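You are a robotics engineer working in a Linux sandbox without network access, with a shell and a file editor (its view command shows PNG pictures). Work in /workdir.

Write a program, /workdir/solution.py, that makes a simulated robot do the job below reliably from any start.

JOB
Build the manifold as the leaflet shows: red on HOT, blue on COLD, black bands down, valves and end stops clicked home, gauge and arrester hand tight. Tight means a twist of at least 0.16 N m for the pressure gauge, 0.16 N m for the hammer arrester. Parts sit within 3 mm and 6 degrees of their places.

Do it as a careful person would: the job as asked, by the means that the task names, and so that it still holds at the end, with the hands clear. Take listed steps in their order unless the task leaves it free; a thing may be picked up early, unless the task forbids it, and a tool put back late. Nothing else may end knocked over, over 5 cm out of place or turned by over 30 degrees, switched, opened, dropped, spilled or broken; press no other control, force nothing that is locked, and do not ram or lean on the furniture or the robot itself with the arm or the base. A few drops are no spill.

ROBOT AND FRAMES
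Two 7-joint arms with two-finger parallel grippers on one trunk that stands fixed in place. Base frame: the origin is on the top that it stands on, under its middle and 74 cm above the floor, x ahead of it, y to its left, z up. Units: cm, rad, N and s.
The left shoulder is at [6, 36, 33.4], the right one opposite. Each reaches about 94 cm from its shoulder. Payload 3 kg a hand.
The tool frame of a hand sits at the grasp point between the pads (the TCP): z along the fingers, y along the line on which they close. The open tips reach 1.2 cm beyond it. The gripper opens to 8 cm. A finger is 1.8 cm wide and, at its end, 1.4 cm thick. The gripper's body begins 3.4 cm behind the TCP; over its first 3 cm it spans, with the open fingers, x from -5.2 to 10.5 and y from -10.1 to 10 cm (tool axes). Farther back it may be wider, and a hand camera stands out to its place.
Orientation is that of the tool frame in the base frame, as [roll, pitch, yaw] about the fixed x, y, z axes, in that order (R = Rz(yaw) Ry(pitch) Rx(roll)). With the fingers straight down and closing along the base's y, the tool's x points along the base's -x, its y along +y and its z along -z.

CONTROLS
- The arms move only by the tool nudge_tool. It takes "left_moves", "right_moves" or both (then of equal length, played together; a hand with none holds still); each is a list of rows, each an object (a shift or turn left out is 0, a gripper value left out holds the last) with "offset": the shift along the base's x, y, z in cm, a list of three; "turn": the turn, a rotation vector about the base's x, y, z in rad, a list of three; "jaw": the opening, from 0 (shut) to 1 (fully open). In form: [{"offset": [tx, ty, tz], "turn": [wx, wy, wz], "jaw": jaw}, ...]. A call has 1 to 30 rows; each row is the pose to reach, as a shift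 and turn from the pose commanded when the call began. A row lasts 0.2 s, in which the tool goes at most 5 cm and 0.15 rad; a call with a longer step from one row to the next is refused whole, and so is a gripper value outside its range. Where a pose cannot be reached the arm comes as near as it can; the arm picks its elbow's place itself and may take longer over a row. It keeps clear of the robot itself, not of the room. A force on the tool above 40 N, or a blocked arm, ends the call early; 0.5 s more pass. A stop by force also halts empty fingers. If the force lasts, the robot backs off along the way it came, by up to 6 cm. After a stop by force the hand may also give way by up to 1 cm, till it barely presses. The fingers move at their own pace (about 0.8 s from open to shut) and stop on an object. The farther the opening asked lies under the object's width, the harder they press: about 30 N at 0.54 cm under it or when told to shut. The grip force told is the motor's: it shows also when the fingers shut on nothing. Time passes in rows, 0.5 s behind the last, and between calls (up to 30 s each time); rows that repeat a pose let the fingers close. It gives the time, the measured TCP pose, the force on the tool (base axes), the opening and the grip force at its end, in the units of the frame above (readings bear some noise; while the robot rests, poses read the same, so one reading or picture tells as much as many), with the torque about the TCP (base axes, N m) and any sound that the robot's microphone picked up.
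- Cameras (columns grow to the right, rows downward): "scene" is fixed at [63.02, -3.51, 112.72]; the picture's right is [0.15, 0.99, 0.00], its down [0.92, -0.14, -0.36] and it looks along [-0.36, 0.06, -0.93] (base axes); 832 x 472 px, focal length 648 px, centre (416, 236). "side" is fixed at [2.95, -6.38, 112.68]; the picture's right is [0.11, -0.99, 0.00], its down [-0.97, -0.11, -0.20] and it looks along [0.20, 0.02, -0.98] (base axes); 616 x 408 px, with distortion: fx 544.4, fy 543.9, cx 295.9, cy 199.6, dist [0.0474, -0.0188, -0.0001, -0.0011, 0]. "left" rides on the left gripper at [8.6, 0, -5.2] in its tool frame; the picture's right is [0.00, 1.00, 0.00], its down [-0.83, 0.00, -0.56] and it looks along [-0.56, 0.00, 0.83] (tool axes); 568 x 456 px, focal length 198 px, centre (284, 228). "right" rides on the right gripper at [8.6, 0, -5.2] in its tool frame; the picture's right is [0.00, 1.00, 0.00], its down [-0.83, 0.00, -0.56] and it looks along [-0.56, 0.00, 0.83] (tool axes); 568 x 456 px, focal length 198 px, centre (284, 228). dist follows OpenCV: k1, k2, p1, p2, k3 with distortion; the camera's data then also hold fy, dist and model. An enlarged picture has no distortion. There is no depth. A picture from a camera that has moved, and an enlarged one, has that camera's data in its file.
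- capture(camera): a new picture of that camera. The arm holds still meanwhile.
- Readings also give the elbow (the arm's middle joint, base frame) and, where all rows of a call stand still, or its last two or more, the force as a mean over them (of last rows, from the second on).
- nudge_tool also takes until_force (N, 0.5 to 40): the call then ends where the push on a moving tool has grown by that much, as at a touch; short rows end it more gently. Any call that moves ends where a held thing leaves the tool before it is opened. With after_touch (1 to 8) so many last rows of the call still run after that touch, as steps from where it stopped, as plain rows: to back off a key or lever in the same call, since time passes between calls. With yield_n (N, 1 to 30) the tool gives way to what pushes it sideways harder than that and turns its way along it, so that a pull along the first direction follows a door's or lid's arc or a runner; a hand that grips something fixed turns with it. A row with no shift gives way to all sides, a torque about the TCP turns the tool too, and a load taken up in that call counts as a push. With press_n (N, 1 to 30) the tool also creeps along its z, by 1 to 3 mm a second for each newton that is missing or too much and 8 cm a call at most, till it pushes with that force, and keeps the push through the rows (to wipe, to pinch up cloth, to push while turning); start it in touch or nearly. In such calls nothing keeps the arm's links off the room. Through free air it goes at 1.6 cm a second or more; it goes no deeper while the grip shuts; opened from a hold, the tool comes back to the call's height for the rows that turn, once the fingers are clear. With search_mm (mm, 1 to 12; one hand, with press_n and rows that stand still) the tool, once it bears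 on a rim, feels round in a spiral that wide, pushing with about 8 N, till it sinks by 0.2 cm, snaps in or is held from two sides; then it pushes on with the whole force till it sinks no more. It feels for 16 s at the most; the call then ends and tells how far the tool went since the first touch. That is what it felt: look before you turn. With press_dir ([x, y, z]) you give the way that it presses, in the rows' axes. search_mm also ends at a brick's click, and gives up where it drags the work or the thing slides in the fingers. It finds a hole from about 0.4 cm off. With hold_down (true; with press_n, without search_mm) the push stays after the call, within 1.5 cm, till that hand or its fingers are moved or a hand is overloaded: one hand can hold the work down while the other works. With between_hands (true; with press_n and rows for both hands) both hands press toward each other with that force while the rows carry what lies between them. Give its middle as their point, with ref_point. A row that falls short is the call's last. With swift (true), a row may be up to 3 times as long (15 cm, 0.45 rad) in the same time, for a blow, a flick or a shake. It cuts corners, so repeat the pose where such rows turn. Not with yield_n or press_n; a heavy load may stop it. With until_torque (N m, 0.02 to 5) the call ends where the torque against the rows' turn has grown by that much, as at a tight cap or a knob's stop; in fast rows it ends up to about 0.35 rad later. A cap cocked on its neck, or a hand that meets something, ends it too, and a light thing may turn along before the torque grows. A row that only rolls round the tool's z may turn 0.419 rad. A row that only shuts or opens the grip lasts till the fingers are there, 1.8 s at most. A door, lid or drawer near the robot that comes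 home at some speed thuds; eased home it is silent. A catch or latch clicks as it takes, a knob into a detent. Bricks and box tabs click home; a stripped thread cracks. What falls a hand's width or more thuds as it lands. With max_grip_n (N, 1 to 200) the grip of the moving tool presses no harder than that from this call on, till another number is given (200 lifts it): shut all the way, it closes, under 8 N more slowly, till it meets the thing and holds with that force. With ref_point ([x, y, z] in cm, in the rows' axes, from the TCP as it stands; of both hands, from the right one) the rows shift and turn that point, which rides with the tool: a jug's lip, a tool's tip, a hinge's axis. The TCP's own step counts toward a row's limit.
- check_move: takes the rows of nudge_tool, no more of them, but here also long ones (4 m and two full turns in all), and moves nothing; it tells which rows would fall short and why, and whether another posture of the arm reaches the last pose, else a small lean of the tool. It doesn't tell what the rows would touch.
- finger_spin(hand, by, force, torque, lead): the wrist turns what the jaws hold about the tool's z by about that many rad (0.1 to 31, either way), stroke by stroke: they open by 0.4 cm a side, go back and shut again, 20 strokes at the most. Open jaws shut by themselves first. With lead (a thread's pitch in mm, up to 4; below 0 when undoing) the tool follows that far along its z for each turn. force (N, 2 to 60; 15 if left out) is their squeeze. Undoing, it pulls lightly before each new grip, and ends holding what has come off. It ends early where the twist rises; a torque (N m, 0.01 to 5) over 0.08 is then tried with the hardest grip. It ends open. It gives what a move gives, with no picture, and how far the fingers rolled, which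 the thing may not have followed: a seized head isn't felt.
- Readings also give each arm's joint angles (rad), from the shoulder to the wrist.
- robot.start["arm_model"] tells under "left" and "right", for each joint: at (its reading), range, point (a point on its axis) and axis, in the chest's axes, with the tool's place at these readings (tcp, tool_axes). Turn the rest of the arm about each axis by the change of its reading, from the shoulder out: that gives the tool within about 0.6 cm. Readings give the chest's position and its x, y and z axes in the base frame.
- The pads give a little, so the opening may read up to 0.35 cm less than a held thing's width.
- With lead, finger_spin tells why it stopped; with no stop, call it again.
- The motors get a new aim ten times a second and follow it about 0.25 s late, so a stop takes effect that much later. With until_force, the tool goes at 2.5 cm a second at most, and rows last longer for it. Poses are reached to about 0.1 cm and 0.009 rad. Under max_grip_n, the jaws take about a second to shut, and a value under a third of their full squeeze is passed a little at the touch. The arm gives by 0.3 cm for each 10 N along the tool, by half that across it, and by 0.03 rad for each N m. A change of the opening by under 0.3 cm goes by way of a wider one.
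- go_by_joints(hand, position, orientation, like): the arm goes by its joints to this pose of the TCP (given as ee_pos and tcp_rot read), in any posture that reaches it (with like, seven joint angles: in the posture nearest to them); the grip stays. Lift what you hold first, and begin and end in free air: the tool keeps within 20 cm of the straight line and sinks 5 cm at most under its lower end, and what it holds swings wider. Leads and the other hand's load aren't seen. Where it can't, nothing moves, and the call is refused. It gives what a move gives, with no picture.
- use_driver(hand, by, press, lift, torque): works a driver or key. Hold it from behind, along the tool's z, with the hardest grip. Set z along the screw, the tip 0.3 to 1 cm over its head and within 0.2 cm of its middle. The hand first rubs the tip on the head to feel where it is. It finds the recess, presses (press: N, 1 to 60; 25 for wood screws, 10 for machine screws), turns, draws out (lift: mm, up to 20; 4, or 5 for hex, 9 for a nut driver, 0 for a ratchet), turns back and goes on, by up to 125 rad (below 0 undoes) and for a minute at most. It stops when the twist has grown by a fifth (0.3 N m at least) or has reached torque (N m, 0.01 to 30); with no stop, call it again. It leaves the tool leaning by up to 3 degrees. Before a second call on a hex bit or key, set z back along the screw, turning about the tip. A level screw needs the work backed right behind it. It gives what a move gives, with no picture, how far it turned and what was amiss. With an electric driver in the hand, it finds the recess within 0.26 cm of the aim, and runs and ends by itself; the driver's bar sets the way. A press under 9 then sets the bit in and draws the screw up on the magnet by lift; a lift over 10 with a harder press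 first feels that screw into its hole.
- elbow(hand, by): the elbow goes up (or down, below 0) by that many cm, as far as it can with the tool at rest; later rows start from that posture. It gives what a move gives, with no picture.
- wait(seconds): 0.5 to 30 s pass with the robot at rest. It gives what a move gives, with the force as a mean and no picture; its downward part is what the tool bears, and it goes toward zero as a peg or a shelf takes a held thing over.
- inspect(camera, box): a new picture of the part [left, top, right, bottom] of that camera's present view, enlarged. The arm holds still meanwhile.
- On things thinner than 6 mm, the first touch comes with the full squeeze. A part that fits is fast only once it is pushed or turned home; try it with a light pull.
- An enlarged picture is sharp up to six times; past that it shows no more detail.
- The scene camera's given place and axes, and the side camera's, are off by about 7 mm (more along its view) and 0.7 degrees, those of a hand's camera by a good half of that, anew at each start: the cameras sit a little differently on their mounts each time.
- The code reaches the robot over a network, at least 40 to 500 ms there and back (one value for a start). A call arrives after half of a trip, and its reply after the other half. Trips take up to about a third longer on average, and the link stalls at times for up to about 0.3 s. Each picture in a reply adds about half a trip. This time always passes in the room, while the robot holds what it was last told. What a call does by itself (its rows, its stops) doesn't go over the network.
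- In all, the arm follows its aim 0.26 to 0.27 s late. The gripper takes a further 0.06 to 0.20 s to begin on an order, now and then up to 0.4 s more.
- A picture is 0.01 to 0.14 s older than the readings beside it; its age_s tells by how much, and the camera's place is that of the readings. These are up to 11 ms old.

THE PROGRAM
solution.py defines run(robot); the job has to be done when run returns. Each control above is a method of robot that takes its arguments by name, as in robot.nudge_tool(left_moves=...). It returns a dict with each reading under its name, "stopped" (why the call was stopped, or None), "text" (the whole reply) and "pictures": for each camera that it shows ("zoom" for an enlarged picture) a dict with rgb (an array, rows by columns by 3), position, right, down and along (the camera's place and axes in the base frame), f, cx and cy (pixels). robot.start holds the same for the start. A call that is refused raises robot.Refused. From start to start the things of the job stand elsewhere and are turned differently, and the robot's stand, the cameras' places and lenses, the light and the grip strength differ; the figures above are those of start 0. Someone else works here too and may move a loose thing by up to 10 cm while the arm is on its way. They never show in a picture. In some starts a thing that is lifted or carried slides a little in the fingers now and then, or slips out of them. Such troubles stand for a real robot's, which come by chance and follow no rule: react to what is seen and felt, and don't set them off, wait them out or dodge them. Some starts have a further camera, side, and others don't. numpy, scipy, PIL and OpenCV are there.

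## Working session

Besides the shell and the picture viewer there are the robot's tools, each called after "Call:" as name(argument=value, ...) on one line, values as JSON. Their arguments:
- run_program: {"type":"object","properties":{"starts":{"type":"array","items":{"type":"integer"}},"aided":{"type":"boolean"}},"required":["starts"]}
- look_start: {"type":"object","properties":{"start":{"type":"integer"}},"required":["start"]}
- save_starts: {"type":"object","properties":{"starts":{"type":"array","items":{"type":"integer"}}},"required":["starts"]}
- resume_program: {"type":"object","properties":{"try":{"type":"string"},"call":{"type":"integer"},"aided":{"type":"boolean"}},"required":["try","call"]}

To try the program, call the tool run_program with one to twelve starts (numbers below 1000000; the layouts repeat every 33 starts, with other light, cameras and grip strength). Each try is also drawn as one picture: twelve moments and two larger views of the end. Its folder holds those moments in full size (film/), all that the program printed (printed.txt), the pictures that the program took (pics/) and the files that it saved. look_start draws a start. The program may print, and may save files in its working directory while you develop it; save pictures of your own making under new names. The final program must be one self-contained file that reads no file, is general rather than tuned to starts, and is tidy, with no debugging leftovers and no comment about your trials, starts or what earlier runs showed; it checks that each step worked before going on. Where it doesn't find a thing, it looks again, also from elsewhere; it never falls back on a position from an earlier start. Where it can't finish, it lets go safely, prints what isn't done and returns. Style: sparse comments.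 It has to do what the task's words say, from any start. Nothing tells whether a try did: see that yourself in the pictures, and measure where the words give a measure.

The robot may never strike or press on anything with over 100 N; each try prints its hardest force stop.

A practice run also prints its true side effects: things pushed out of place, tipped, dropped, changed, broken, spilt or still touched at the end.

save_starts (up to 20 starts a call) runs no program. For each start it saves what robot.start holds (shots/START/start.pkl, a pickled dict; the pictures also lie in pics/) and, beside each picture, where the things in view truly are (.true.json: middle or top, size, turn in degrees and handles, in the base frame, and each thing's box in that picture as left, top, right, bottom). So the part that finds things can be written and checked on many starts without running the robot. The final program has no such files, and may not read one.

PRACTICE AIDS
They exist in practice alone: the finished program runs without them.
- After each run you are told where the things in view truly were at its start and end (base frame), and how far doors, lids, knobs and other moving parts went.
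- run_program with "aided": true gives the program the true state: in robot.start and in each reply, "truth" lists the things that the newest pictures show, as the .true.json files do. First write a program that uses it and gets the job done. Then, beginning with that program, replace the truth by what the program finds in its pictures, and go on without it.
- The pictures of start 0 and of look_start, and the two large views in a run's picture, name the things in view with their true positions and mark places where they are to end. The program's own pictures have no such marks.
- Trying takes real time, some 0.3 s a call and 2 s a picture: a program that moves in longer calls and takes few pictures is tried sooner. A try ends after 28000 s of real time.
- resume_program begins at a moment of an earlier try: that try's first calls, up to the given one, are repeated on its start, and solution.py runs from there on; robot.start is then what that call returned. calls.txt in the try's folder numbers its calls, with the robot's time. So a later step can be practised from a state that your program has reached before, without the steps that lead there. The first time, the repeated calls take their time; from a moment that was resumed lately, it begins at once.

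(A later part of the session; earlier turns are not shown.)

View /workdir/v/s0.png

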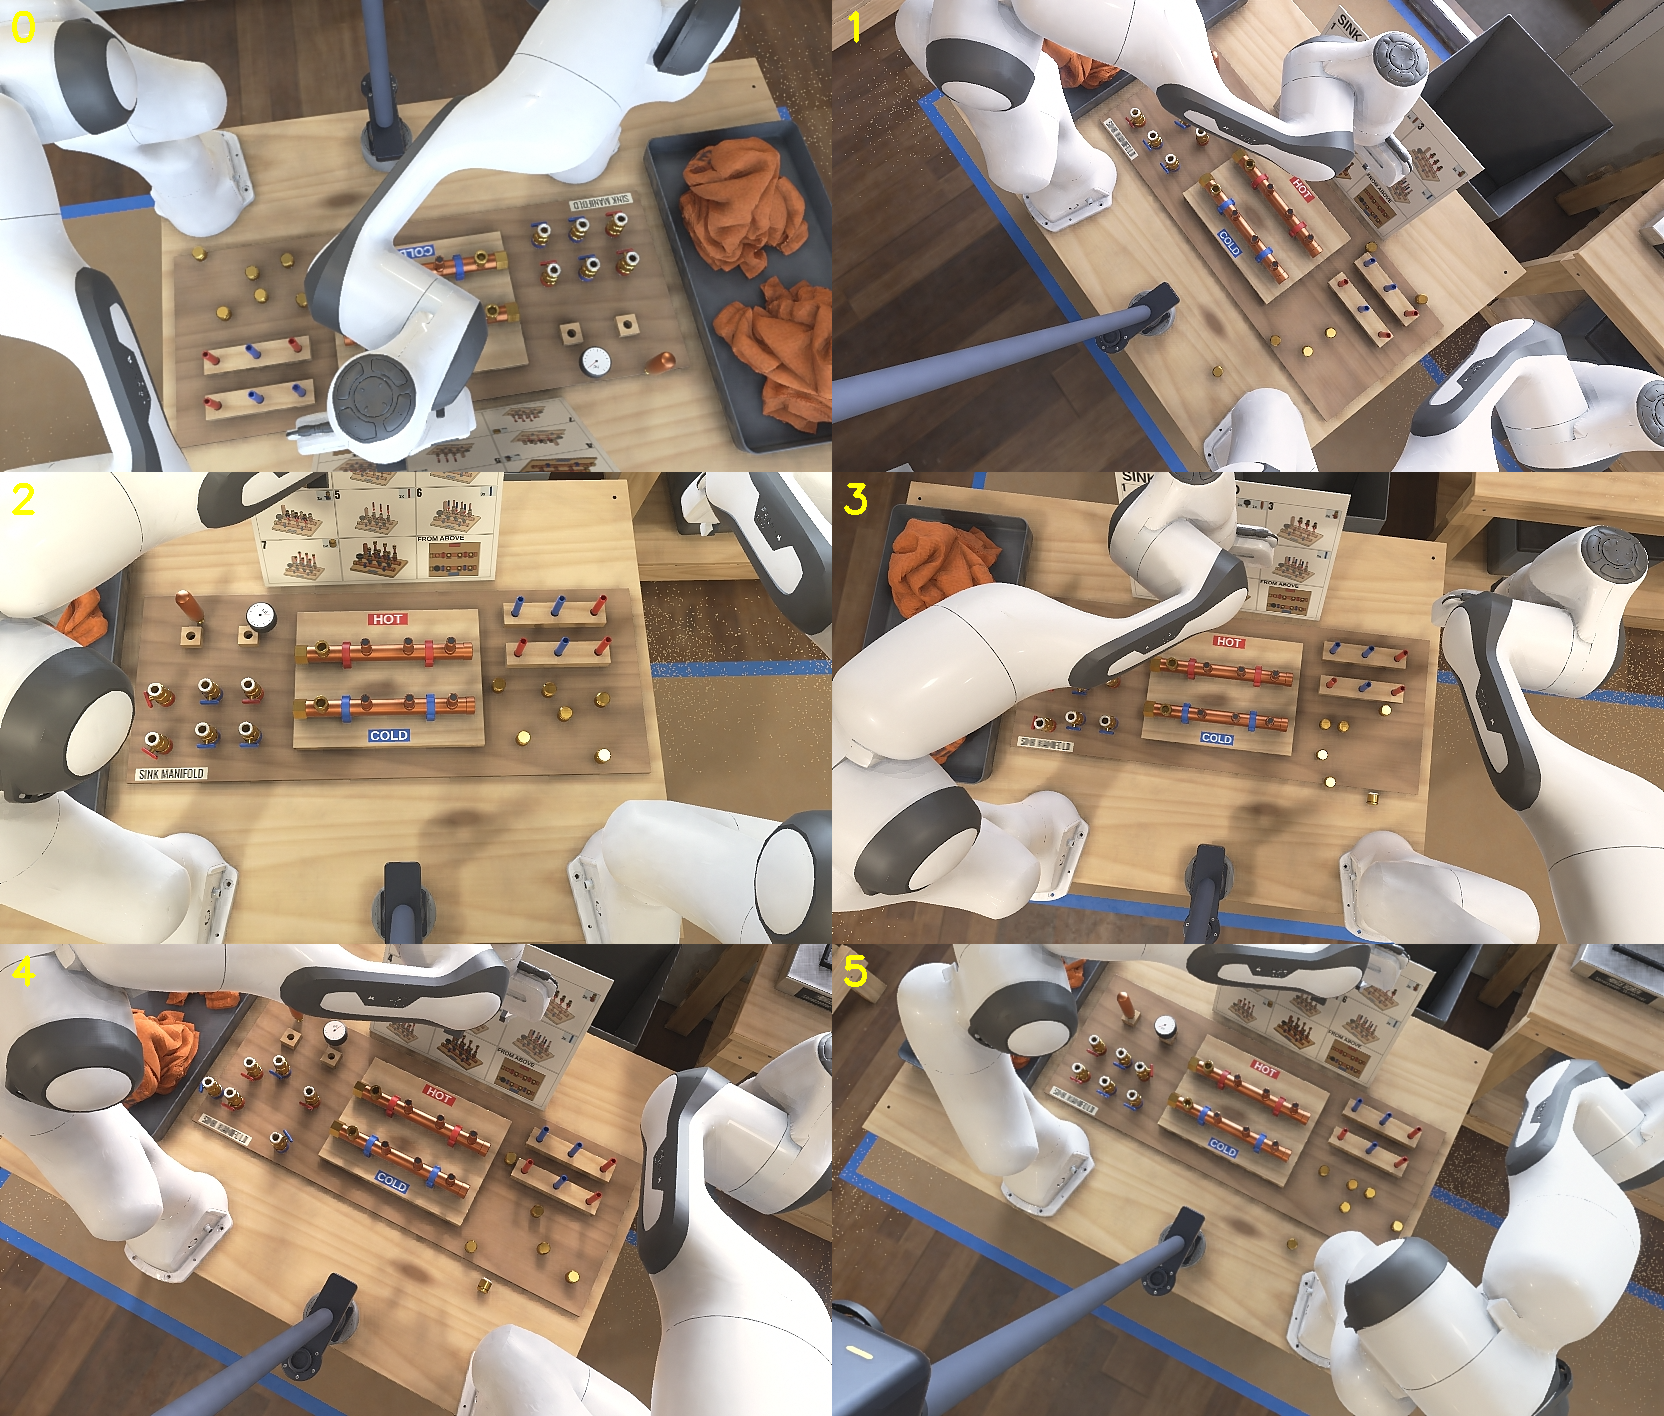

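View /workdir/v/s1.png

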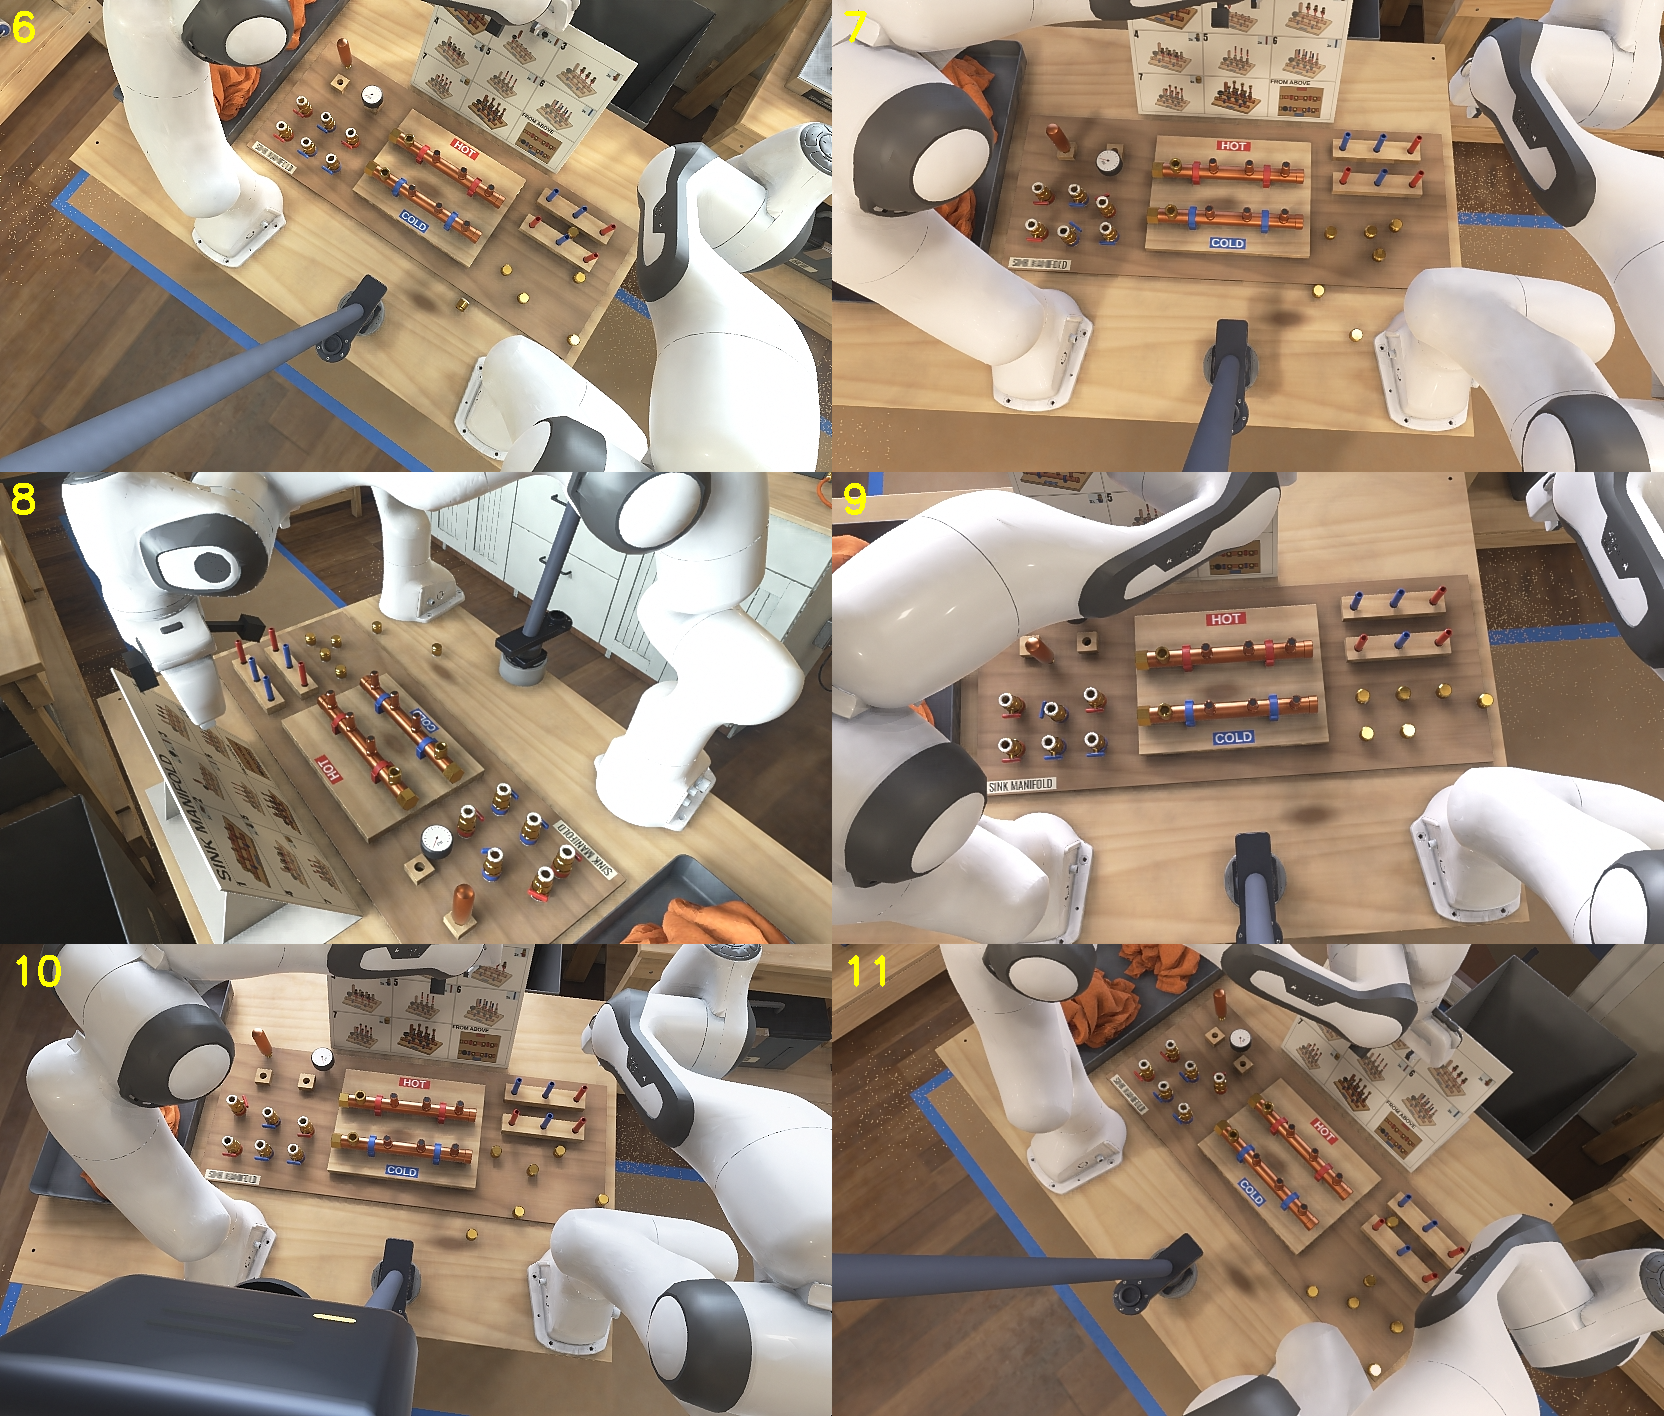

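```bash
cd /workdir; cat > alltrue.py <<'E'
import json,glob,pickle,numpy as np
for s in range(33):
    th={}
    for f in glob.glob(f'shots/{s}/pics/*.true.json'):
        for t in json.load(open(f))['things']:
            th[(t['name'],tuple(t['centre']))]=t
    d=pickle.load(open(f'shots/{s}/start.pkl','rb'))
    out={}
    for (n,c),t in sorted(th.items()):
        k=''.join(w[0] for w in n.split())
        out.setdefault(k,[]).append(f"{c[0]:.0f},{c[1]:.0f}"+(f"@{t['yaw']:.0f}" if 'valve' in n and t['yaw']!=-90 else '')+(f"z{t['foot_top_z'][0]}" if t['foot_top_z'][0]!=0.9 else '')+(f"T{t['tilt']}" if t['tilt'] else ''))
    print(s,'side' in d['pictures'],np.round(d['pictures']['scene']['position']).astype(int).tolist(),' | '.join(k+' '+' '.join(v) for k,v in out.items()))
E
python3 alltrue.py
```

```text
0 True [63, -4, 113] brp 38,-28 45,-28 45,-20 | bsv 24,25 24,32 31,32 | pes 17,-37 21,-21 22,-28 29,-19 | rrp 38,-34 38,-20 45,-34 | rsv 24,39 31,25 31,39
1 True [16, -16, 115] brp 38,-28 45,-28 45,-20 | bsv 24,25 24,32 32,32@-69 | pes 4,-19z0.0 18,-21 22,-28 48,-18 | rrp 38,-34 38,-20 45,-34 | rsv 24,39 34,26@97 36,39@-34
2 True [4, -1, 109] brp 42,-28 50,-28 50,-20 | bsv 28,25 28,32 36,32 | pes 24,-34 28,-20 32,-28 37,-17 | rrp 42,-34 42,-20 50,-34 | rsv 27,40@-124 36,41@-156 36,25
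3 True [22, -4, 111] brp 42,-28 50,-28 50,-20 | bsv 28,25 28,32 36,32 | pes 20,-32z-0.1T90 22,-23 28,-20 34,-20 | rrp 42,-34 42,-20 50,-34 | rsv 27,39@176 36,39 38,26@89
4 True [6, -15, 108] brp 42,-28 50,-28 50,-20 | bsv 26,26@63 29,45@-162 39,34@-95 | pes 18,-23z-0.1T90 24,-18 28,-37 44,-17 | rrp 42,-34 42,-20 50,-34 | rsv 28,39 36,25 36,39
5 True [1, -15, 115] brp 38,-28 45,-28 45,-20 | bsv 24,25 24,32 31,32 | pes 11,-21z0.0 24,-28 25,-40 29,-20 | rrp 38,-34 38,-20 45,-34 | rsv 24,39 31,26@30 31,39
6 True [2, -14, 105] brp 38,-28 45,-28 45,-20 | bsv 24,25 24,32 31,32 | pes 14,-17z-0.1T90 21,-41 22,-28 26,-21 | rrp 38,-34 38,-20 45,-34 | rsv 24,39 31,25 31,39
7 True [-7, -3, 103] brp 38,-28 45,-28 45,-20 | bsv 23,32@54 24,25 31,32 | pes 7,-23z0.0 15,-16z0.0 22,-28 27,-18 | rrp 38,-34 38,-20 45,-34 | rsv 24,39 30,26@114 31,39
8 True [71, 58, 76] brp 42,-28 50,-28 50,-20 | bsv 28,25 28,32 38,33@-32 | pes 12,-16z0.0 18,-31z0.0 30,-30 34,-20 | rrp 42,-34 42,-20 50,-34 | rsv 28,39 35,40@117 36,25
9 True [7, 0, 111] brp 38,-28 45,-28 45,-20 | bsv 24,25 24,32 30,32@167 | pes 22,-28 22,-20 27,-41 29,-20 | rrp 38,-34 38,-20 45,-34 | rsv 24,39 31,25 31,39
10 True [-9, -5, 106] brp 38,-28 45,-28 45,-20 | bsv 24,25 24,32 31,32 | pes 12,-14z0.0 18,-24 22,-41 30,-18 | rrp 38,-34 38,-20 45,-34 | rsv 24,39 30,24@-87 34,40@30
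11 True [4, -22, 108] brp 38,-28 45,-28 45,-20 | bsv 24,25 24,32 31,32 | pes 18,-40 19,-22 24,-28 41,-22 | rrp 38,-34 38,-20 45,-34 | rsv 24,39 31,39 35,26@143
12 True [11, -8, 106] brp 42,-32 50,-32 50,-26 | bsv 28,26@82 28,20 35,26@-51 | pes 17,-43z0.0 28,-32 28,-26 35,-22 | rrp 42,-40 42,-26 50,-40 | rsv 25,34@4 36,34 38,19@139
13 True [4, -9, 113] brp 38,-28 45,-28 45,-20 | bsv 24,25 24,32 31,32 | pes 17,-37 19,-26 20,-19 29,-20 | rrp 38,-34 38,-20 45,-34 | rsv 24,39 31,26@-19 36,38@113
14 True [-6, -6, 112] brp 42,-28 50,-28 50,-20 | bsv 28,25 30,45@113 36,32 | pes 16,-14z0.0 22,-27 24,-37 54,-5 | rrp 42,-34 42,-20 50,-34 | rsv 28,39 36,25 39,37@-93
15 True [13, 0, 108] brp 38,-28 45,-28 45,-20 | bsv 24,25 24,32 31,32 | pes 22,-17 24,-28 24,-41 45,-17 | rrp 38,-34 38,-20 45,-34 | rsv 24,39 31,25 33,39@-170
16 True [5, 0, 107] brp 42,-32 50,-32 50,-26 | bsv 28,20 28,27 36,27 | pes 22,-36 28,-32 28,-26 38,-26 | rrp 42,-40 42,-26 50,-40 | rsv 28,34 36,20 39,34@159
17 True [7, -3, 109] brp 38,-28 45,-28 45,-20 | bsv 24,25 24,32 31,32 | pes 12,-21z0.0 21,-28 23,-18 32,-18 | rrp 38,-34 38,-20 45,-34 | rsv 24,39 35,24@44 35,37@-102
18 True [-4, -4, 113] brp 38,-28 45,-28 45,-20 | bsv 24,25 24,32 31,32 | pes 14,-22z-0.3T90 22,-34 26,-41 50,-6 | rrp 38,-34 38,-20 45,-34 | rsv 24,39 31,25 31,39
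19 True [66, 2, 144] brp 38,-28 45,-28 45,-20 | bsv 23,34@151 24,25 31,32 | pes 14,-23z0.0 18,-41 21,-33 31,-20 | rrp 38,-34 38,-20 45,-34 | rsv 22,40@18 31,25 32,41@158
20 True [-6, -3, 113] brp 38,-28 45,-28 45,-20 | bsv 22,32@-8 24,25 30,32@-50 | pes 8,-16z0.0 12,-20z0.0 17,-40 32,-18 | rrp 38,-34 38,-20 45,-34 | rsv 24,39 31,25 31,39
21 True [22, -17, 114] brp 42,-32 50,-32 50,-26 | bsv 28,27 29,17@-23 36,27 | pes 17,-37z0.0 23,-30 26,-22 31,-22 36,-31 | rrp 42,-40 42,-26 50,-40 | rsv 28,34 36,20
22 True [-5, -8, 109] brp 38,-28 45,-28 45,-20 | bsv 25,24@-58 25,34@-86 31,32 | pes 14,-17z-0.3T90 17,-28 24,-40 49,-13 | rrp 38,-34 38,-20 45,-34 | rsv 24,39 31,25 37,38@40
23 True [-6, -15, 107] brp 42,-32 50,-32 50,-26 | bsv 26,25@33 28,18@121 39,28@-82 | pes 15,-23z0.0 17,-36z0.0 29,-33 36,-27 | rrp 42,-40 42,-26 50,-40 | rsv 28,34@107 36,20 37,36@-154
24 True [39, -2, 112] brp 38,-28 45,-28 45,-20 | bsv 24,25 24,32 31,32 | pes 14,-23z-0.4T90 21,-22 26,-40 31,-21 | rrp 38,-34 38,-20 45,-34 | rsv 24,39 31,39 32,27@107
25 True [11, 2, 111] brp 42,-28 50,-28 50,-20 | bsv 28,25 28,32 36,32 | pes 23,-27 25,-43z0.0 30,-22 37,-19 | rrp 42,-34 42,-20 50,-34 | rsv 28,39 36,25 36,39
26 True [48, 2, 113] brp 42,-28 50,-28 50,-20 | bsv 28,25 34,40@150 36,32 | pes 19,-19z0.0 23,-34 25,-28 37,-18 | rrp 42,-34 42,-20 50,-34 | rsv 28,39 40,24@139 42,36@-58
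27 True [7, -11, 111] brp 42,-28 50,-28 50,-20 | bsv 28,25 28,32 36,31@-158 | pes 22,-37 22,-15 25,-26 36,-17 | rrp 42,-34 42,-20 50,-34 | rsv 28,39 38,24@-176 40,39@-31
28 True [25, -7, 107] brp 42,-28 50,-28 50,-20 | bsv 28,25 28,32 36,32 | pes 19,-33z-0.5T90 25,-29 28,-20 32,-18 | rrp 42,-34 42,-20 50,-34 | rsv 28,39 36,25 38,40@50
29 True [5, -9, 106] brp 38,-28 45,-28 45,-20 | bsv 24,25 24,32 30,32@-19 | pes 19,-39 20,-28 21,-20 34,-20 | rrp 38,-34 38,-20 45,-34 | rsv 24,39 31,25 33,40@162
30 True [-7, -5, 112] brp 38,-28 45,-28 45,-20 | bsv 22,34@-78 23,22@-114 31,32 | pes 19,-27 20,-21 24,-40 28,-18 | rrp 38,-34 38,-20 45,-34 | rsv 24,39 31,25 31,39
31 True [8, -10, 112] brp 38,-28 45,-28 45,-20 | bsv 24,25 24,32 31,32 | pes 10,-17z0.0 18,-40 19,-22 33,-18 | rrp 38,-34 38,-20 45,-34 | rsv 22,38@-118 31,25 31,39
32 True [-10, -12, 106] brp 38,-28 45,-28 45,-20 | bsv 24,25 25,32@-40 31,32 | pes 18,-18 25,-30 27,-38 31,-22 | rrp 38,-34 38,-20 45,-34 | rsv 24,39 31,25 31,39
```

```bash
cd /workdir; mkdir -p dev; cat > dev/base.py <<'E'
import numpy as np, cv2, pickle
from scipy.spatial.transform import Rotation as Rot

def rpy(r): return Rot.from_euler('xyz', r)
def down(yaw=0.0, tilt=(0,0,0)):
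    """Fingers down; yaw 0: tool x along -x of the base (camera on the robot's side)."""
    return Rot.from_rotvec(tilt)*Rot.from_rotvec([0,0,yaw])*Rot.from_matrix(np.diag([-1.,1,-1]))
class Bot:
    def __init__(s, robot):
        s.r=robot; s.last=robot.start
        s.p={h:np.array(s.last[h+'_ee_pos'],float) for h in('left','right')}
        s.R={h:rpy(s.last[h+'_tcp_rot']) for h in('left','right')}
    def take(s,o):
        s.last=o; return o
    def meas(s,h): return np.array(s.last[h+'_ee_pos'],float), rpy(s.last[h+'_tcp_rot'])
    def go(s,h,p=None,R=None,jaw=None,step=4.0,hold=0,**kw):
        p0,R0=s.p[h],s.R[h]
        p=p0 if p is None else np.array(p,float); R=R0 if R is None else R
        rv=(R*R0.inv()).as_rotvec(); d=p-p0
        n=max(1,int(np.ceil(max(np.linalg.norm(d)/step,np.linalg.norm(rv)/0.13))))
        if n+hold>30:
            s.go(h,p0+d/2,Rot.from_rotvec(rv/2)*R0,jaw,step,0,**kw); return s.go(h,p,R,jaw,step,hold,**kw)
        rows=[]
        for i in list(range(1,n+1))+[n]*hold:
            row={'offset':(d*i/n).tolist(),'turn':(rv*i/n).tolist()}
            if jaw is not None: row['jaw']=jaw
            rows.append(row)
        o=s.take(s.r.nudge_tool(**{h+'_moves':rows},**kw))
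        s.p[h],s.R[h]=p,R
        if o['stopped']:
            print('STOP',o['stopped']); s.p[h],s.R[h]=s.meas(h)
        return o
def keep(name,o):
    pickle.dump(o,open(name+'.pkl','wb'))
    for k,v in o.get('pictures',{}).items():
        cv2.imwrite(f'{name}_{k}.png',np.asarray(v['rgb'])[:,:,::-1])
E
cat dev/base.py - > solution.py <<'E'
def run(robot):
    b=Bot(robot)
    o=b.go('left',[40,45,35]); print(o['text']); print(list(o['pictures']))
    o=robot.capture(camera='scene'); print(o['text']); keep('a',o)
    o=b.go('right',[45,-20,35])
    o=b.go('right',[50,0,30],down(0,(0,-0.35,0))); print(o['text']);keep('b',o)
    o=robot.capture(camera='right'); keep('c',o)
    for i,box in enumerate([(140,80,284,200),(284,80,428,200),(140,190,284,310),(284,190,428,310),(130,40,440,300)]):
        o=robot.inspect(camera='right',box=list(box)); keep(f'z{i}',o); print(o['text'])
        print({k:(v if k!='rgb' else v.shape) for k,v in o['pictures']['zoom'].items()})
E
```

```text
(no output)
```

Call:
run_program(starts=[2], aided=true)

```text
start 2: the program ran to its end; ended at 10 s after 10 calls; force stops 0; side effects: none; picture: runs/004_start2/film.png
truly, at the start (base frame, cm): red riser pipe middle [50.0, -34.5, 4.8], turned -90.0 degrees; blue riser pipe middle [50.0, -27.5, 4.8], turned -90.0 degrees; blue riser pipe middle [50.0, -20.5, 4.8], turned -90.0 degrees; red riser pipe middle [42.5, -34.5, 4.8], turned -90.0 degrees; blue riser pipe middle [42.5, -27.5, 4.8], turned -90.0 degrees; red riser pipe middle [42.5, -20.5, 4.8], turned -90.0 degrees; red stop valve middle [27.1, 40.2, 3.9], turned -124.0 degrees; blue stop valve middle [28.5, 32.0, 3.9], turned -90.0 degrees; blue stop valve middle [28.5, 25.0, 3.9], turned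 -90.0 degrees; red stop valve middle [35.7, 40.7, 3.9], turned -156.0 degrees; blue stop valve middle [36.0, 32.0, 3.9], turned -90.0 degrees; red stop valve middle [36.0, 25.0, 3.9], turned -90.0 degrees; push-fit end stop middle [27.5, -20.5, 2.2], turned -90.0 degrees; push-fit end stop middle [31.6, -27.9, 2.2], turned -84.0 degrees; push-fit end stop middle [24.2, -33.6, 2.2], turned 24.0 degrees; push-fit end stop middle [36.9, -16.9, 2.2], turned 152.0 degrees
truly, at the end (base frame, cm): red riser pipe middle [50.0, -34.5, 4.8], turned -90.0 degrees; blue riser pipe middle [50.0, -27.5, 4.8], turned -90.0 degrees; blue riser pipe middle [50.0, -20.5, 4.8], turned -90.0 degrees; red riser pipe middle [42.5, -34.5, 4.8], turned -90.0 degrees; blue riser pipe middle [42.5, -27.5, 4.8], turned -90.0 degrees; red riser pipe middle [42.5, -20.5, 4.8], turned -90.0 degrees; red stop valve middle [27.1, 40.2, 3.9], turned -124.0 degrees; blue stop valve middle [28.5, 32.0, 3.9], turned -90.0 degrees; blue stop valve middle [28.5, 25.0, 3.9], turned -90.0 degrees; red stop valve middle [35.7, 40.7, 3.9], turned -156.0 degrees; blue stop valve middle [36.0, 32.0, 3.9], turned -90.0 degrees; red stop valve middle [36.0, 25.0, 3.9], turned -90.0 degrees; push-fit end stop middle [27.5, -20.5, 2.2], turned -90.0 degrees; push-fit end stop middle [31.6, -27.9, 2.2], turned -84.0 degrees; push-fit end stop middle [24.2, -33.6, 2.2], turned 24.0 degrees; push-fit end stop middle [36.9, -16.9, 2.2], turned 152.0 degrees
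2]
left joints allow a turn about the tool's z of: [4.363, -3.316]
chest position: [0.01, -0.01, 33.39]
chest axes: [[1.0, 0.0002, 0.0], [-0.0002, 1.0, 0.0], [0.0, 0.0, 1.0]]
[]
taken
clock: 8.3
left_ee_pos: [40.18, 45.07, 35.27]
left_tcp_rot: [-3.141, 0.0, -3.142]
left_contact_force: [-0.5, -0.3, 0.4]
left_moment: [-0.01, -0.04, 0.0]
left_width: 8.0
left_grasp_force: 0.0
left_joint angles: [0.044, -0.653, -0.269, 2.609, -0.176, 1.173, -0.103]
left_elbow: [-6.83, 38.92, 63.39]
right_ee_pos: [49.88, -0.02, 30.03]
right_tcp_rot: [-3.138, 0.351, -3.14]
right_contact_force: [-0.4, 0.7, -0.2]
right_moment: [-0.03, -0.01, -0.02]
right_width: 8.01
right_grasp_force: 0.1
right_joint angles: [-0.002, -0.017, 0.726, 2.251, -0.361, 0.67, 0.983]
right_elbow: [11.57, -30.31, 65.24]
right joints allow a turn about the tool's z of: [1.047, -4.538]
chest position: [0.01, -0.01, 33.39]
chest axes: [[1.0, 0.0001, 0.0], [-0.0001, 1.0, 0.0], [0.0, 0.0, 1.0]]
3.80 times; it has an f, cx and cy of its own
{'position': array([4.001e+01, 2.000e-02, 3.183e+01]), 'right': array([-0.0021,  1.    , -0.    ]), 'down': array([0.5815, 0.0013, 0.8135]), 'along': array([ 0.8135,  0.0018, -0.5815]), 'f': 753.7, 'cx': 557.6, 'cy': 562.4, 'age_s': 0.028, 'rgb': (456, 568, 3)}
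3.80 times; it has an f, cx and cy of its own
{'position': array([4.000e+01, 2.000e-02, 3.183e+01]), 'right': array([-0.0024,  1.    , -0.    ]), 'down': array([0.5814, 0.0015, 0.8136]), 'along': array([ 0.8136,  0.002 , -0.5814]), 'f': 753.7, 'cx': 10.4, 'cy': 562.4, 'age_s': 0.033, 'rgb': (456, 568, 3)}
3.80 times; it has an f, cx and cy of its own
{'position': array([4.001e+01, 2.000e-02, 3.183e+01]), 'right': array([-2.4e-03,  1.0e+00, -1.0e-04]), 'down': array([0.5814, 0.0015, 0.8136]), 'along': array([ 0.8136,  0.0019, -0.5814]), 'f': 753.7, 'cx': 557.6, 'cy': 144.4, 'age_s': 0.031, 'rgb': (456, 568, 3)}
3.80 times; it has an f, cx and cy of its own
{'position': array([4.001e+01, 2.000e-02, 3.183e+01]), 'right': array([-2.4e-03,  1.0e+00, -1.0e-04]), 'down': array([0.5815, 0.0015, 0.8135]), 'along': array([ 0.8135,  0.0019, -0.5815]), 'f': 753.7, 'cx': 10.4, 'cy': 144.4, 'age_s': 0.046, 'rgb': (456, 568, 3)}
1.75 times; it has an f, cx and cy of its own
{'position': array([4.001e+01, 2.000e-02, 3.183e+01]), 'right': array([-2.4e-03,  1.0e+00, -1.0e-04]), 'down': array([0.5815, 0.0015, 0.8135]), 'along': array([ 0.8135,  0.0019, -0.5815]), 'f': 347.8, 'cx': 282.2, 'cy': 329.7, 'age_s': 0.053, 'rgb': (456, 568, 3)}
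```

```bash
cd /workdir; ls runs/004_start2 runs/004_start2/*/; head -40 runs/004_start2/printed.txt; cat runs/004_start2/calls.txt; python3 -c "
import pickle
d=pickle.load(open('runs/004_start2/a.pkl','rb'))
print(d.keys()); print(d['truth'])
"
```

```text
runs/004_start2:
a.pkl
a_scene.png
b.pkl
c.pkl
c_right.png
calls.txt
film
film.png
pics
printed.txt
solution.py
z0.pkl
z0_zoom.png
z1.pkl
z1_zoom.png
z2.pkl
z2_zoom.png
z3.pkl
z3_zoom.png
z4.pkl
z4_zoom.png

runs/004_start2/film/:
00_0s.png
01_0s.png
02_3s.png
03_3s.png
04_3s.png
05_3s.png
06_9s.png
07_9s.png
08_9s.png
09_9s.png
10_10s.png
11_10s.png

runs/004_start2/pics/:
000_left.json
000_left.png
000_right.json
000_right.png
000_scene.json
000_scene.png
000_side.json
000_side.png
002_scene.json
002_scene.png
005_right.json
005_right.png
006_zoom.json
006_zoom.png
008_zoom.json
008_zoom.png
009_zoom.json
009_zoom.png
010_zoom.json
010_zoom.png
011_zoom.json
011_zoom.png
clock: 3.3
left_ee_pos: [40.18, 45.07, 35.28]
left_tcp_rot: [-3.138, 0.002, 3.141]
left_contact_force: [-0.5, 0.2, 0.1]
left_moment: [0.0, -0.03, -0.02]
left_width: 8.0
left_grasp_force: 0.1
left_joint angles: [0.044, -0.653, -0.271, 2.609, -0.173, 1.173, -0.106]
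left_elbow: [-6.71, 38.76, 63.03]
right_ee_pos: [47.23, -44.87, 35.51]
right_tcp_rot: [-3.141, 0.0, -3.14]
right_contact_force: [0.3, -0.2, -0.2]
right_moment: [0.02, -0.03, 0.01]
right_width: 8.01
right_grasp_force: 0.0
right_joint angles: [-0.215, -0.401, 0.003, 2.428, 0.002, 1.115, -0.215]
right_elbow: [1.66, -35.07, 65.82]
left joints allow a turn about the tool's z of: [4.363, -3.316]
chest position: [0.01, -0.01, 33.39]
chest axes: [[1.0, 0.0002, 0.0], [-0.0002, 1.0, 0.0], [0.0, 0.0, 1.0]]
[]
taken
clock: 8.3
left_ee_pos: [40.18, 45.07, 35.27]
left_tcp_rot: [-3.141, 0.0, -3.142]
left_contact_force: [-0.5, -0.3, 0.4]
left_moment: [-0.01, -0.04, 0.0]
left_width: 8.0
left_grasp_force: 0.0
left_joint angles: [0.044, -0.653, -0.269, 2.609, -0.176, 1.173, -0.103]
left_elbow: [-6.83, 38.92, 63.39]
right_ee_pos: [49.88, -0.02, 30.03]
right_tcp_rot: [-3.138, 0.351, -3.14]
right_contact_force: [-0.4, 0.7, -0.2]
right_moment: [-0.03, -0.01, -0.02]
right_width: 8.01
right_grasp_force: 0.1
right_joint angles: [-0.002, -0.017, 0.726, 2.251, -0.361, 0.67, 0.983]
right_elbow: [11.57, -30.31, 65.24]
right joints allow a turn about the tool's z of: [1.047, -4.538]
1 3.3 s nudge_tool
2 3.5 s capture
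3 6.4 s nudge_tool
4 8.3 s nudge_tool
5 8.4 s capture
6 8.8 s inspect
7 9.2 s inspect
8 9.5 s inspect
9 9.9 s inspect
10 10.1 s inspect
dict_keys(['stopped', 'text', 'taken', 'truth', 'pictures'])
[{'name': 'red riser pipe', 'centre': [50.0, -34.5, 4.8], 'size': [1.3, 1.3, 7.8], 'yaw': -90.0, 'tilt': 0, 'foot_top_z': [0.9, 8.7]}, {'name': 'blue riser pipe', 'centre': [50.0, -27.5, 4.8], 'size': [1.3, 1.3, 7.8], 'yaw': -90.0, 'tilt': 0, 'foot_top_z': [0.9, 8.7]}, {'name': 'blue riser pipe', 'centre': [50.0, -20.5, 4.8], 'size': [1.3, 1.3, 7.8], 'yaw': -90.0, 'tilt': 0, 'foot_top_z': [0.9, 8.7]}, {'name': 'red riser pipe', 'centre': [42.5, -34.5, 4.8], 'size': [1.3, 1.3, 7.8], 'yaw': -90.0, 'tilt': 0, 'foot_top_z': [0.9, 8.7]}, {'name': 'blue riser pipe', 'centre': [42.5, -27.5, 4.8], 'size': [1.3, 1.3, 7.8], 'yaw': -90.0, 'tilt': 0, 'foot_top_z': [0.9, 8.7]}, {'name': 'red riser pipe', 'centre': [42.5, -20.5, 4.8], 'size': [1.3, 1.3, 7.8], 'yaw': -90.0, 'tilt': 0, 'foot_top_z': [0.9, 8.7]}, {'name': 'red stop valve', 'centre': [27.1, 40.2, 3.9], 'size': [3.0, 4.0, 6.0], 'yaw': -124.0, 'tilt': 0, 'foot_top_z': [0.9, 6.9]}, {'name': 'blue stop valve', 'centre': [28.5, 32.0, 3.9], 'size': [3.0, 4.0, 6.0], 'yaw': -90.0, 'tilt': 0, 'foot_top_z': [0.9, 6.9]}, {'name': 'blue stop valve', 'centre': [28.5, 25.0, 3.9], 'size': [3.0, 4.0, 6.0], 'yaw': -90.0, 'tilt': 0, 'foot_top_z': [0.9, 6.9]}, {'name': 'red stop valve', 'centre': [35.7, 40.7, 3.9], 'size': [3.0, 4.0, 6.0], 'yaw': -156.0, 'tilt': 0, 'foot_top_z': [0.9, 6.9]}, {'name': 'blue stop valve', 'centre': [36.0, 32.0, 3.9], 'size': [3.0, 4.0, 6.0], 'yaw': -90.0, 'tilt': 0, 'foot_top_z': [0.9, 6.9]}, {'name': 'red stop valve', 'centre': [36.0, 25.0, 3.9], 'size': [3.0, 4.0, 6.0], 'yaw': -90.0, 'tilt': 0, 'foot_top_z': [0.9,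 6.9]}, {'name': 'push-fit end stop', 'centre': [27.5, -20.5, 2.2], 'size': [2.3, 2.3, 2.5], 'yaw': -90.0, 'tilt': 0, 'foot_top_z': [0.9, 3.4]}, {'name': 'push-fit end stop', 'centre': [31.6, -27.9, 2.2], 'size': [2.3, 2.3, 2.5], 'yaw': -84.0, 'tilt': 0, 'foot_top_z': [0.9, 3.4]}, {'name': 'push-fit end stop', 'centre': [24.2, -33.6, 2.2], 'size': [2.3, 2.3, 2.5], 'yaw': 24.0, 'tilt': 0, 'foot_top_z': [0.9, 3.4]}, {'name': 'push-fit end stop', 'centre': [36.9, -16.9, 2.2], 'size': [2.3, 2.3, 2.5], 'yaw': 152.0, 'tilt': 0, 'foot_top_z': [0.9, 3.4]}]
```

View /workdir/runs/004_start2/film.png

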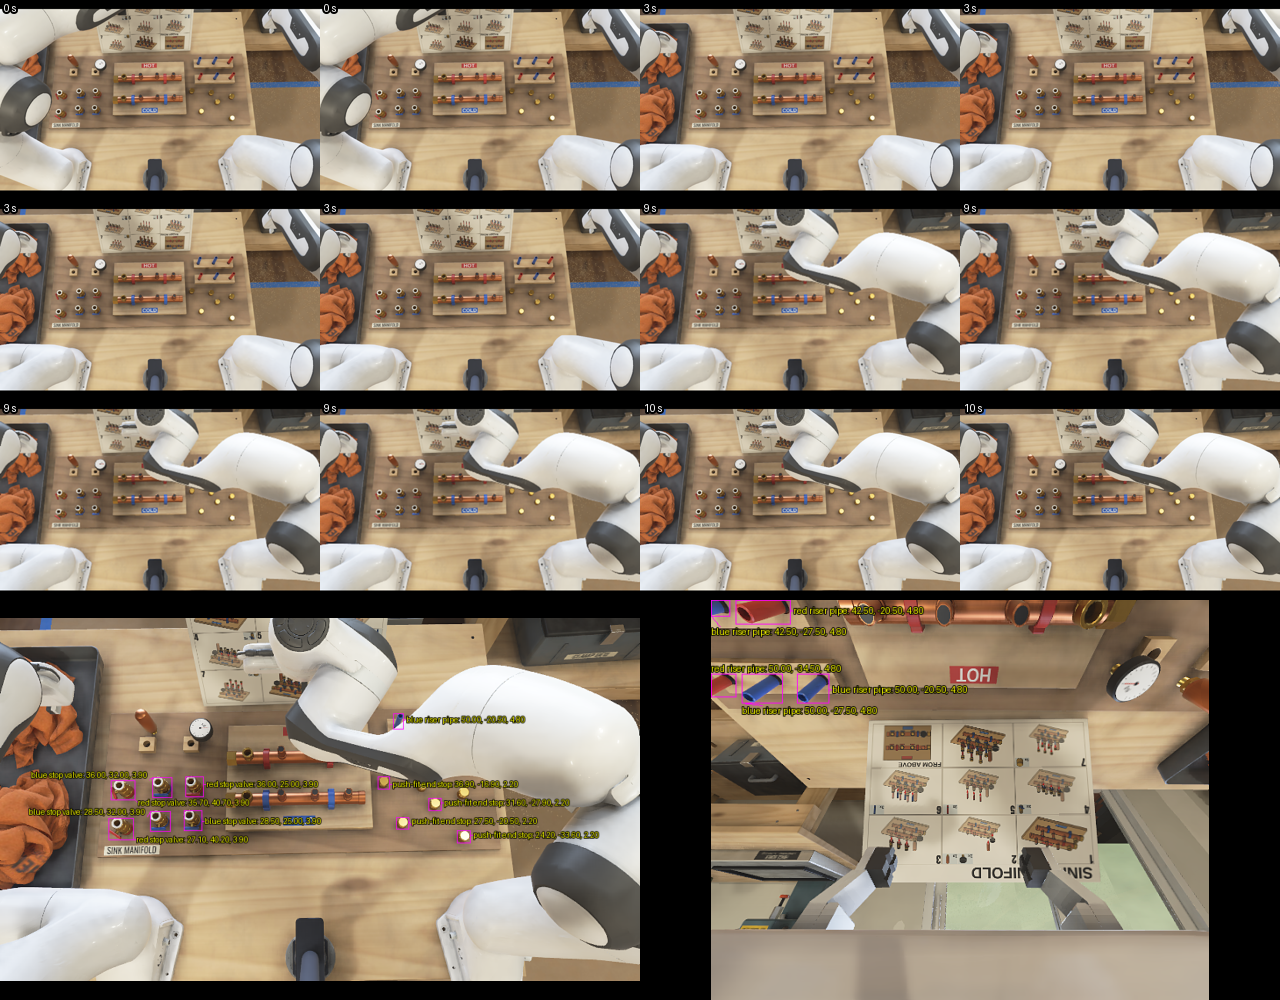

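```bash
cd /workdir; python3 -c "
import cv2,numpy as np
z=[cv2.imread(f'runs/004_start2/z{i}_zoom.png') for i in range(4)]
im=np.vstack([np.hstack(z[:2]),np.hstack(z[2:])])[::-1,::-1]
cv2.imwrite('v/leaf.png',cv2.resize(im,None,fx=1.5,fy=1.5,interpolation=cv2.INTER_CUBIC))
"
```

```text
(no output)
```

View /workdir/v/leaf.png

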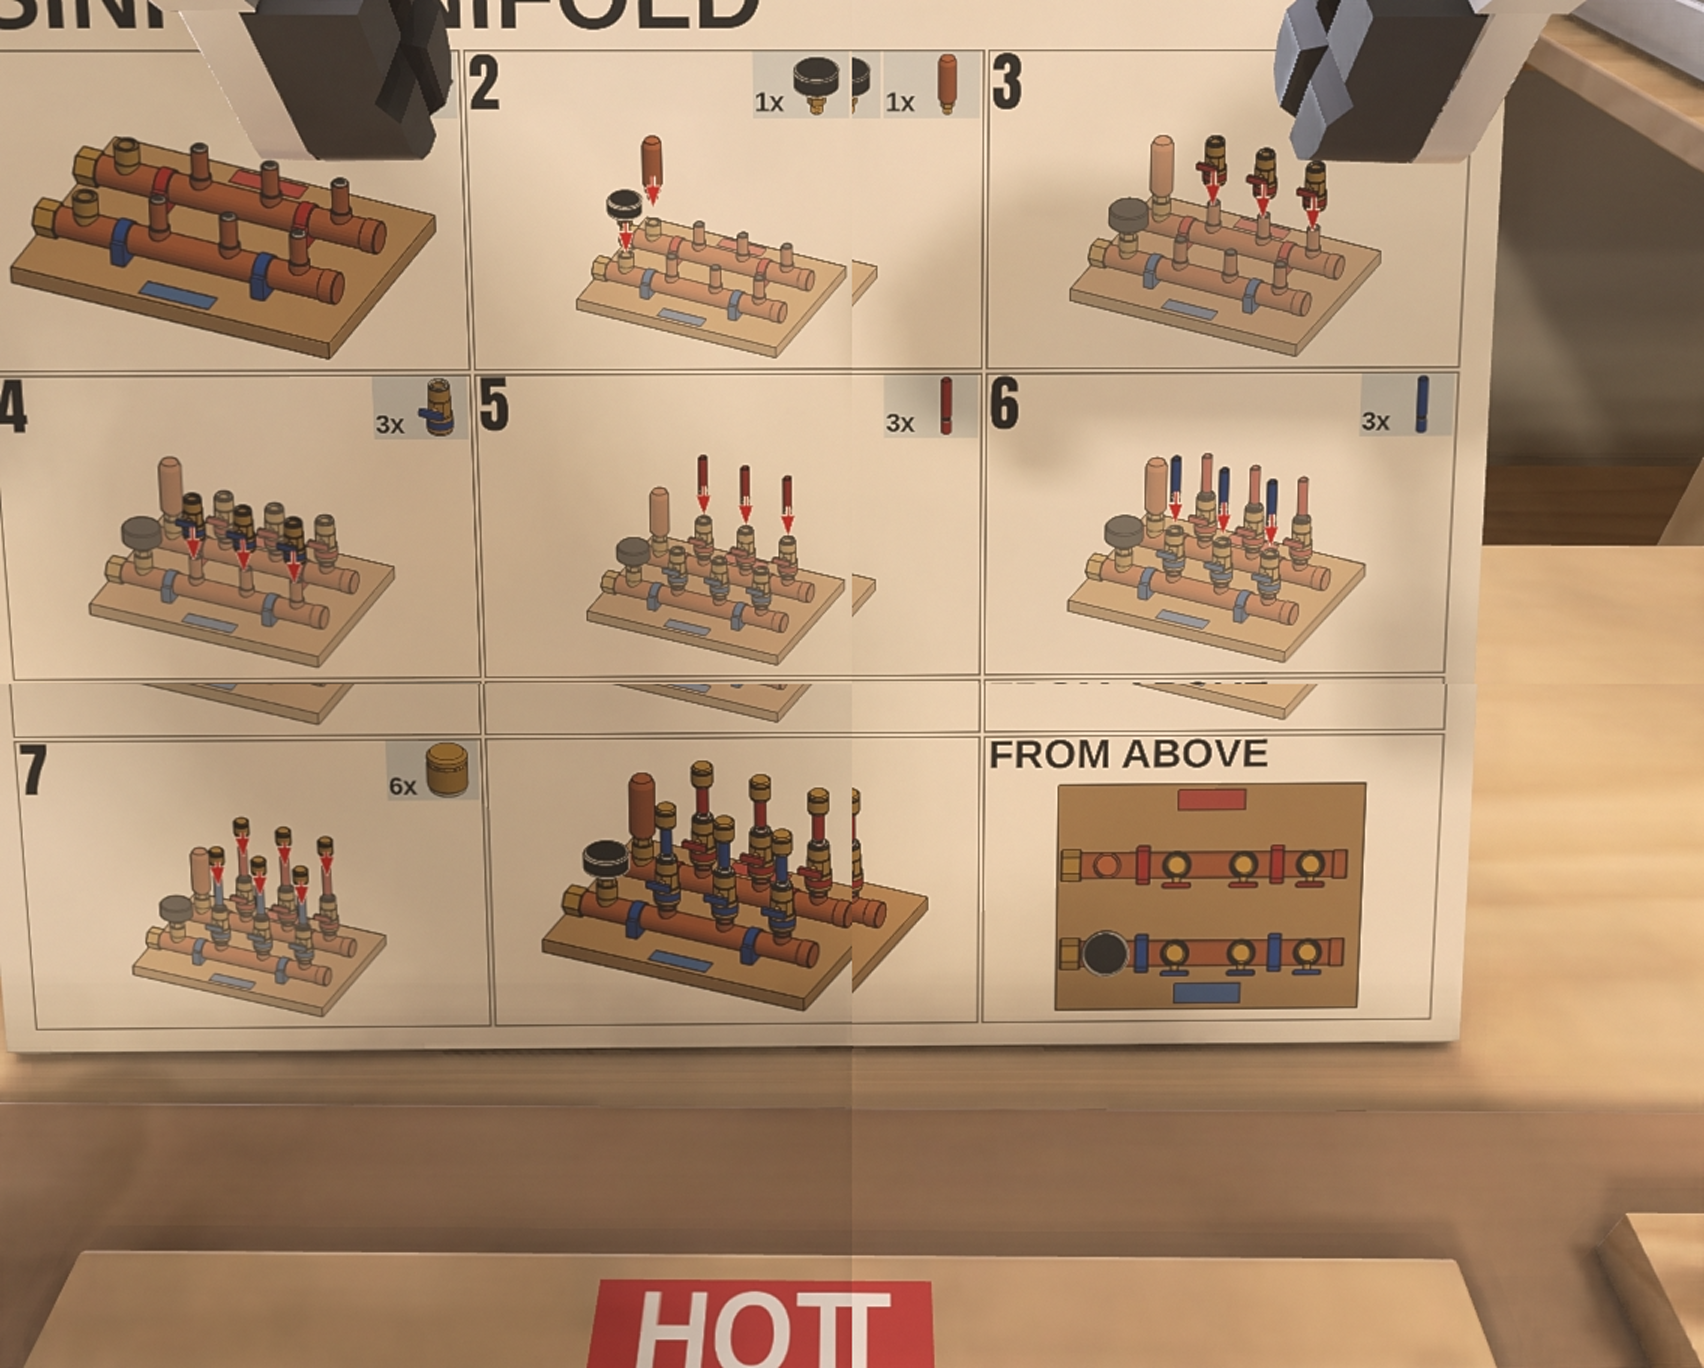

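```bash
cd /workdir; cat >> dev/base.py <<'E'
def proj(c,P):
    d=np.asarray(P,float)-np.asarray(c['position']); z=d@np.asarray(c['along'])
    return np.stack([c['cx']+c['f']*(d@np.asarray(c['right']))/z, c['cy']+c['f']*(d@np.asarray(c['down']))/z],-1)
def zoom_on(robot,cam,c,P,half):
    u,v=proj(c,P); z=(np.asarray(P)-c['position'])@c['along']; r=half*c['f']/z
    H,W=c['rgb'].shape[:2]
    w=r*W/H
    return robot.inspect(camera=cam,box=[int(max(0,u-w)),int(max(0,v-r)),int(min(W,u+w)),int(min(H,v+r))])
E
cat dev/base.py - > solution.py <<'E'
def run(robot):
    b=Bot(robot)
    def look(h,name,p,R,targets):
        b.go(h,p,R,hold=3)
        print(name,p,b.last[h+'_ee_pos'],b.last[h+'_tcp_rot'])
        o=robot.capture(camera=h); keep(name,o); c=o['pictures'][h]
        for i,(P,half) in enumerate(targets):
            keep(f'{name}{i}',zoom_on(robot,h,c,P,half))
    b.go('left',[45,30,30])
    look('left','v',[33,28,14],down(0),[([36,25,4],4),([28.5,25,4],4),([36,32,4],4)])
    look('left','g',[38,32,17],down(0,(0,-0.5,0)),[([47,24,4],5),([48,37,5],6)])
    b.go('left',[33,28,25],down(0))
    look('left','w',[27,30,14],down(0,(0,-0.5,0)),[([36,25,4],4),([36,32,4],4),([35.7,40.7,4],4)])
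    b.go('left',[35,8,25],down(0))
    look('left','h',[36,5,14],down(0,(0,-0.3,0)),[([42,11,6],4),([33,11,6],4),([42,3,6],4),([33,3,6],4)])
    o=robot.inspect(camera='left',box=[160,260,260,340]); keep('f0',o)
    o=b.go('left',jaw=0.2,hold=5)
    o=robot.inspect(camera='left',box=[234,260,334,340]); keep('f1',o)
    b.go('left',[40,30,30],down(0))
    look('right','e',[33,-25,14],down(0,(0,-0.4,0)),[([31.6,-27.9,2],2.5),([36.9,-16.9,2],2.5),([42.5,-20.5,5],5)])
E
```

```text
(no output)
```

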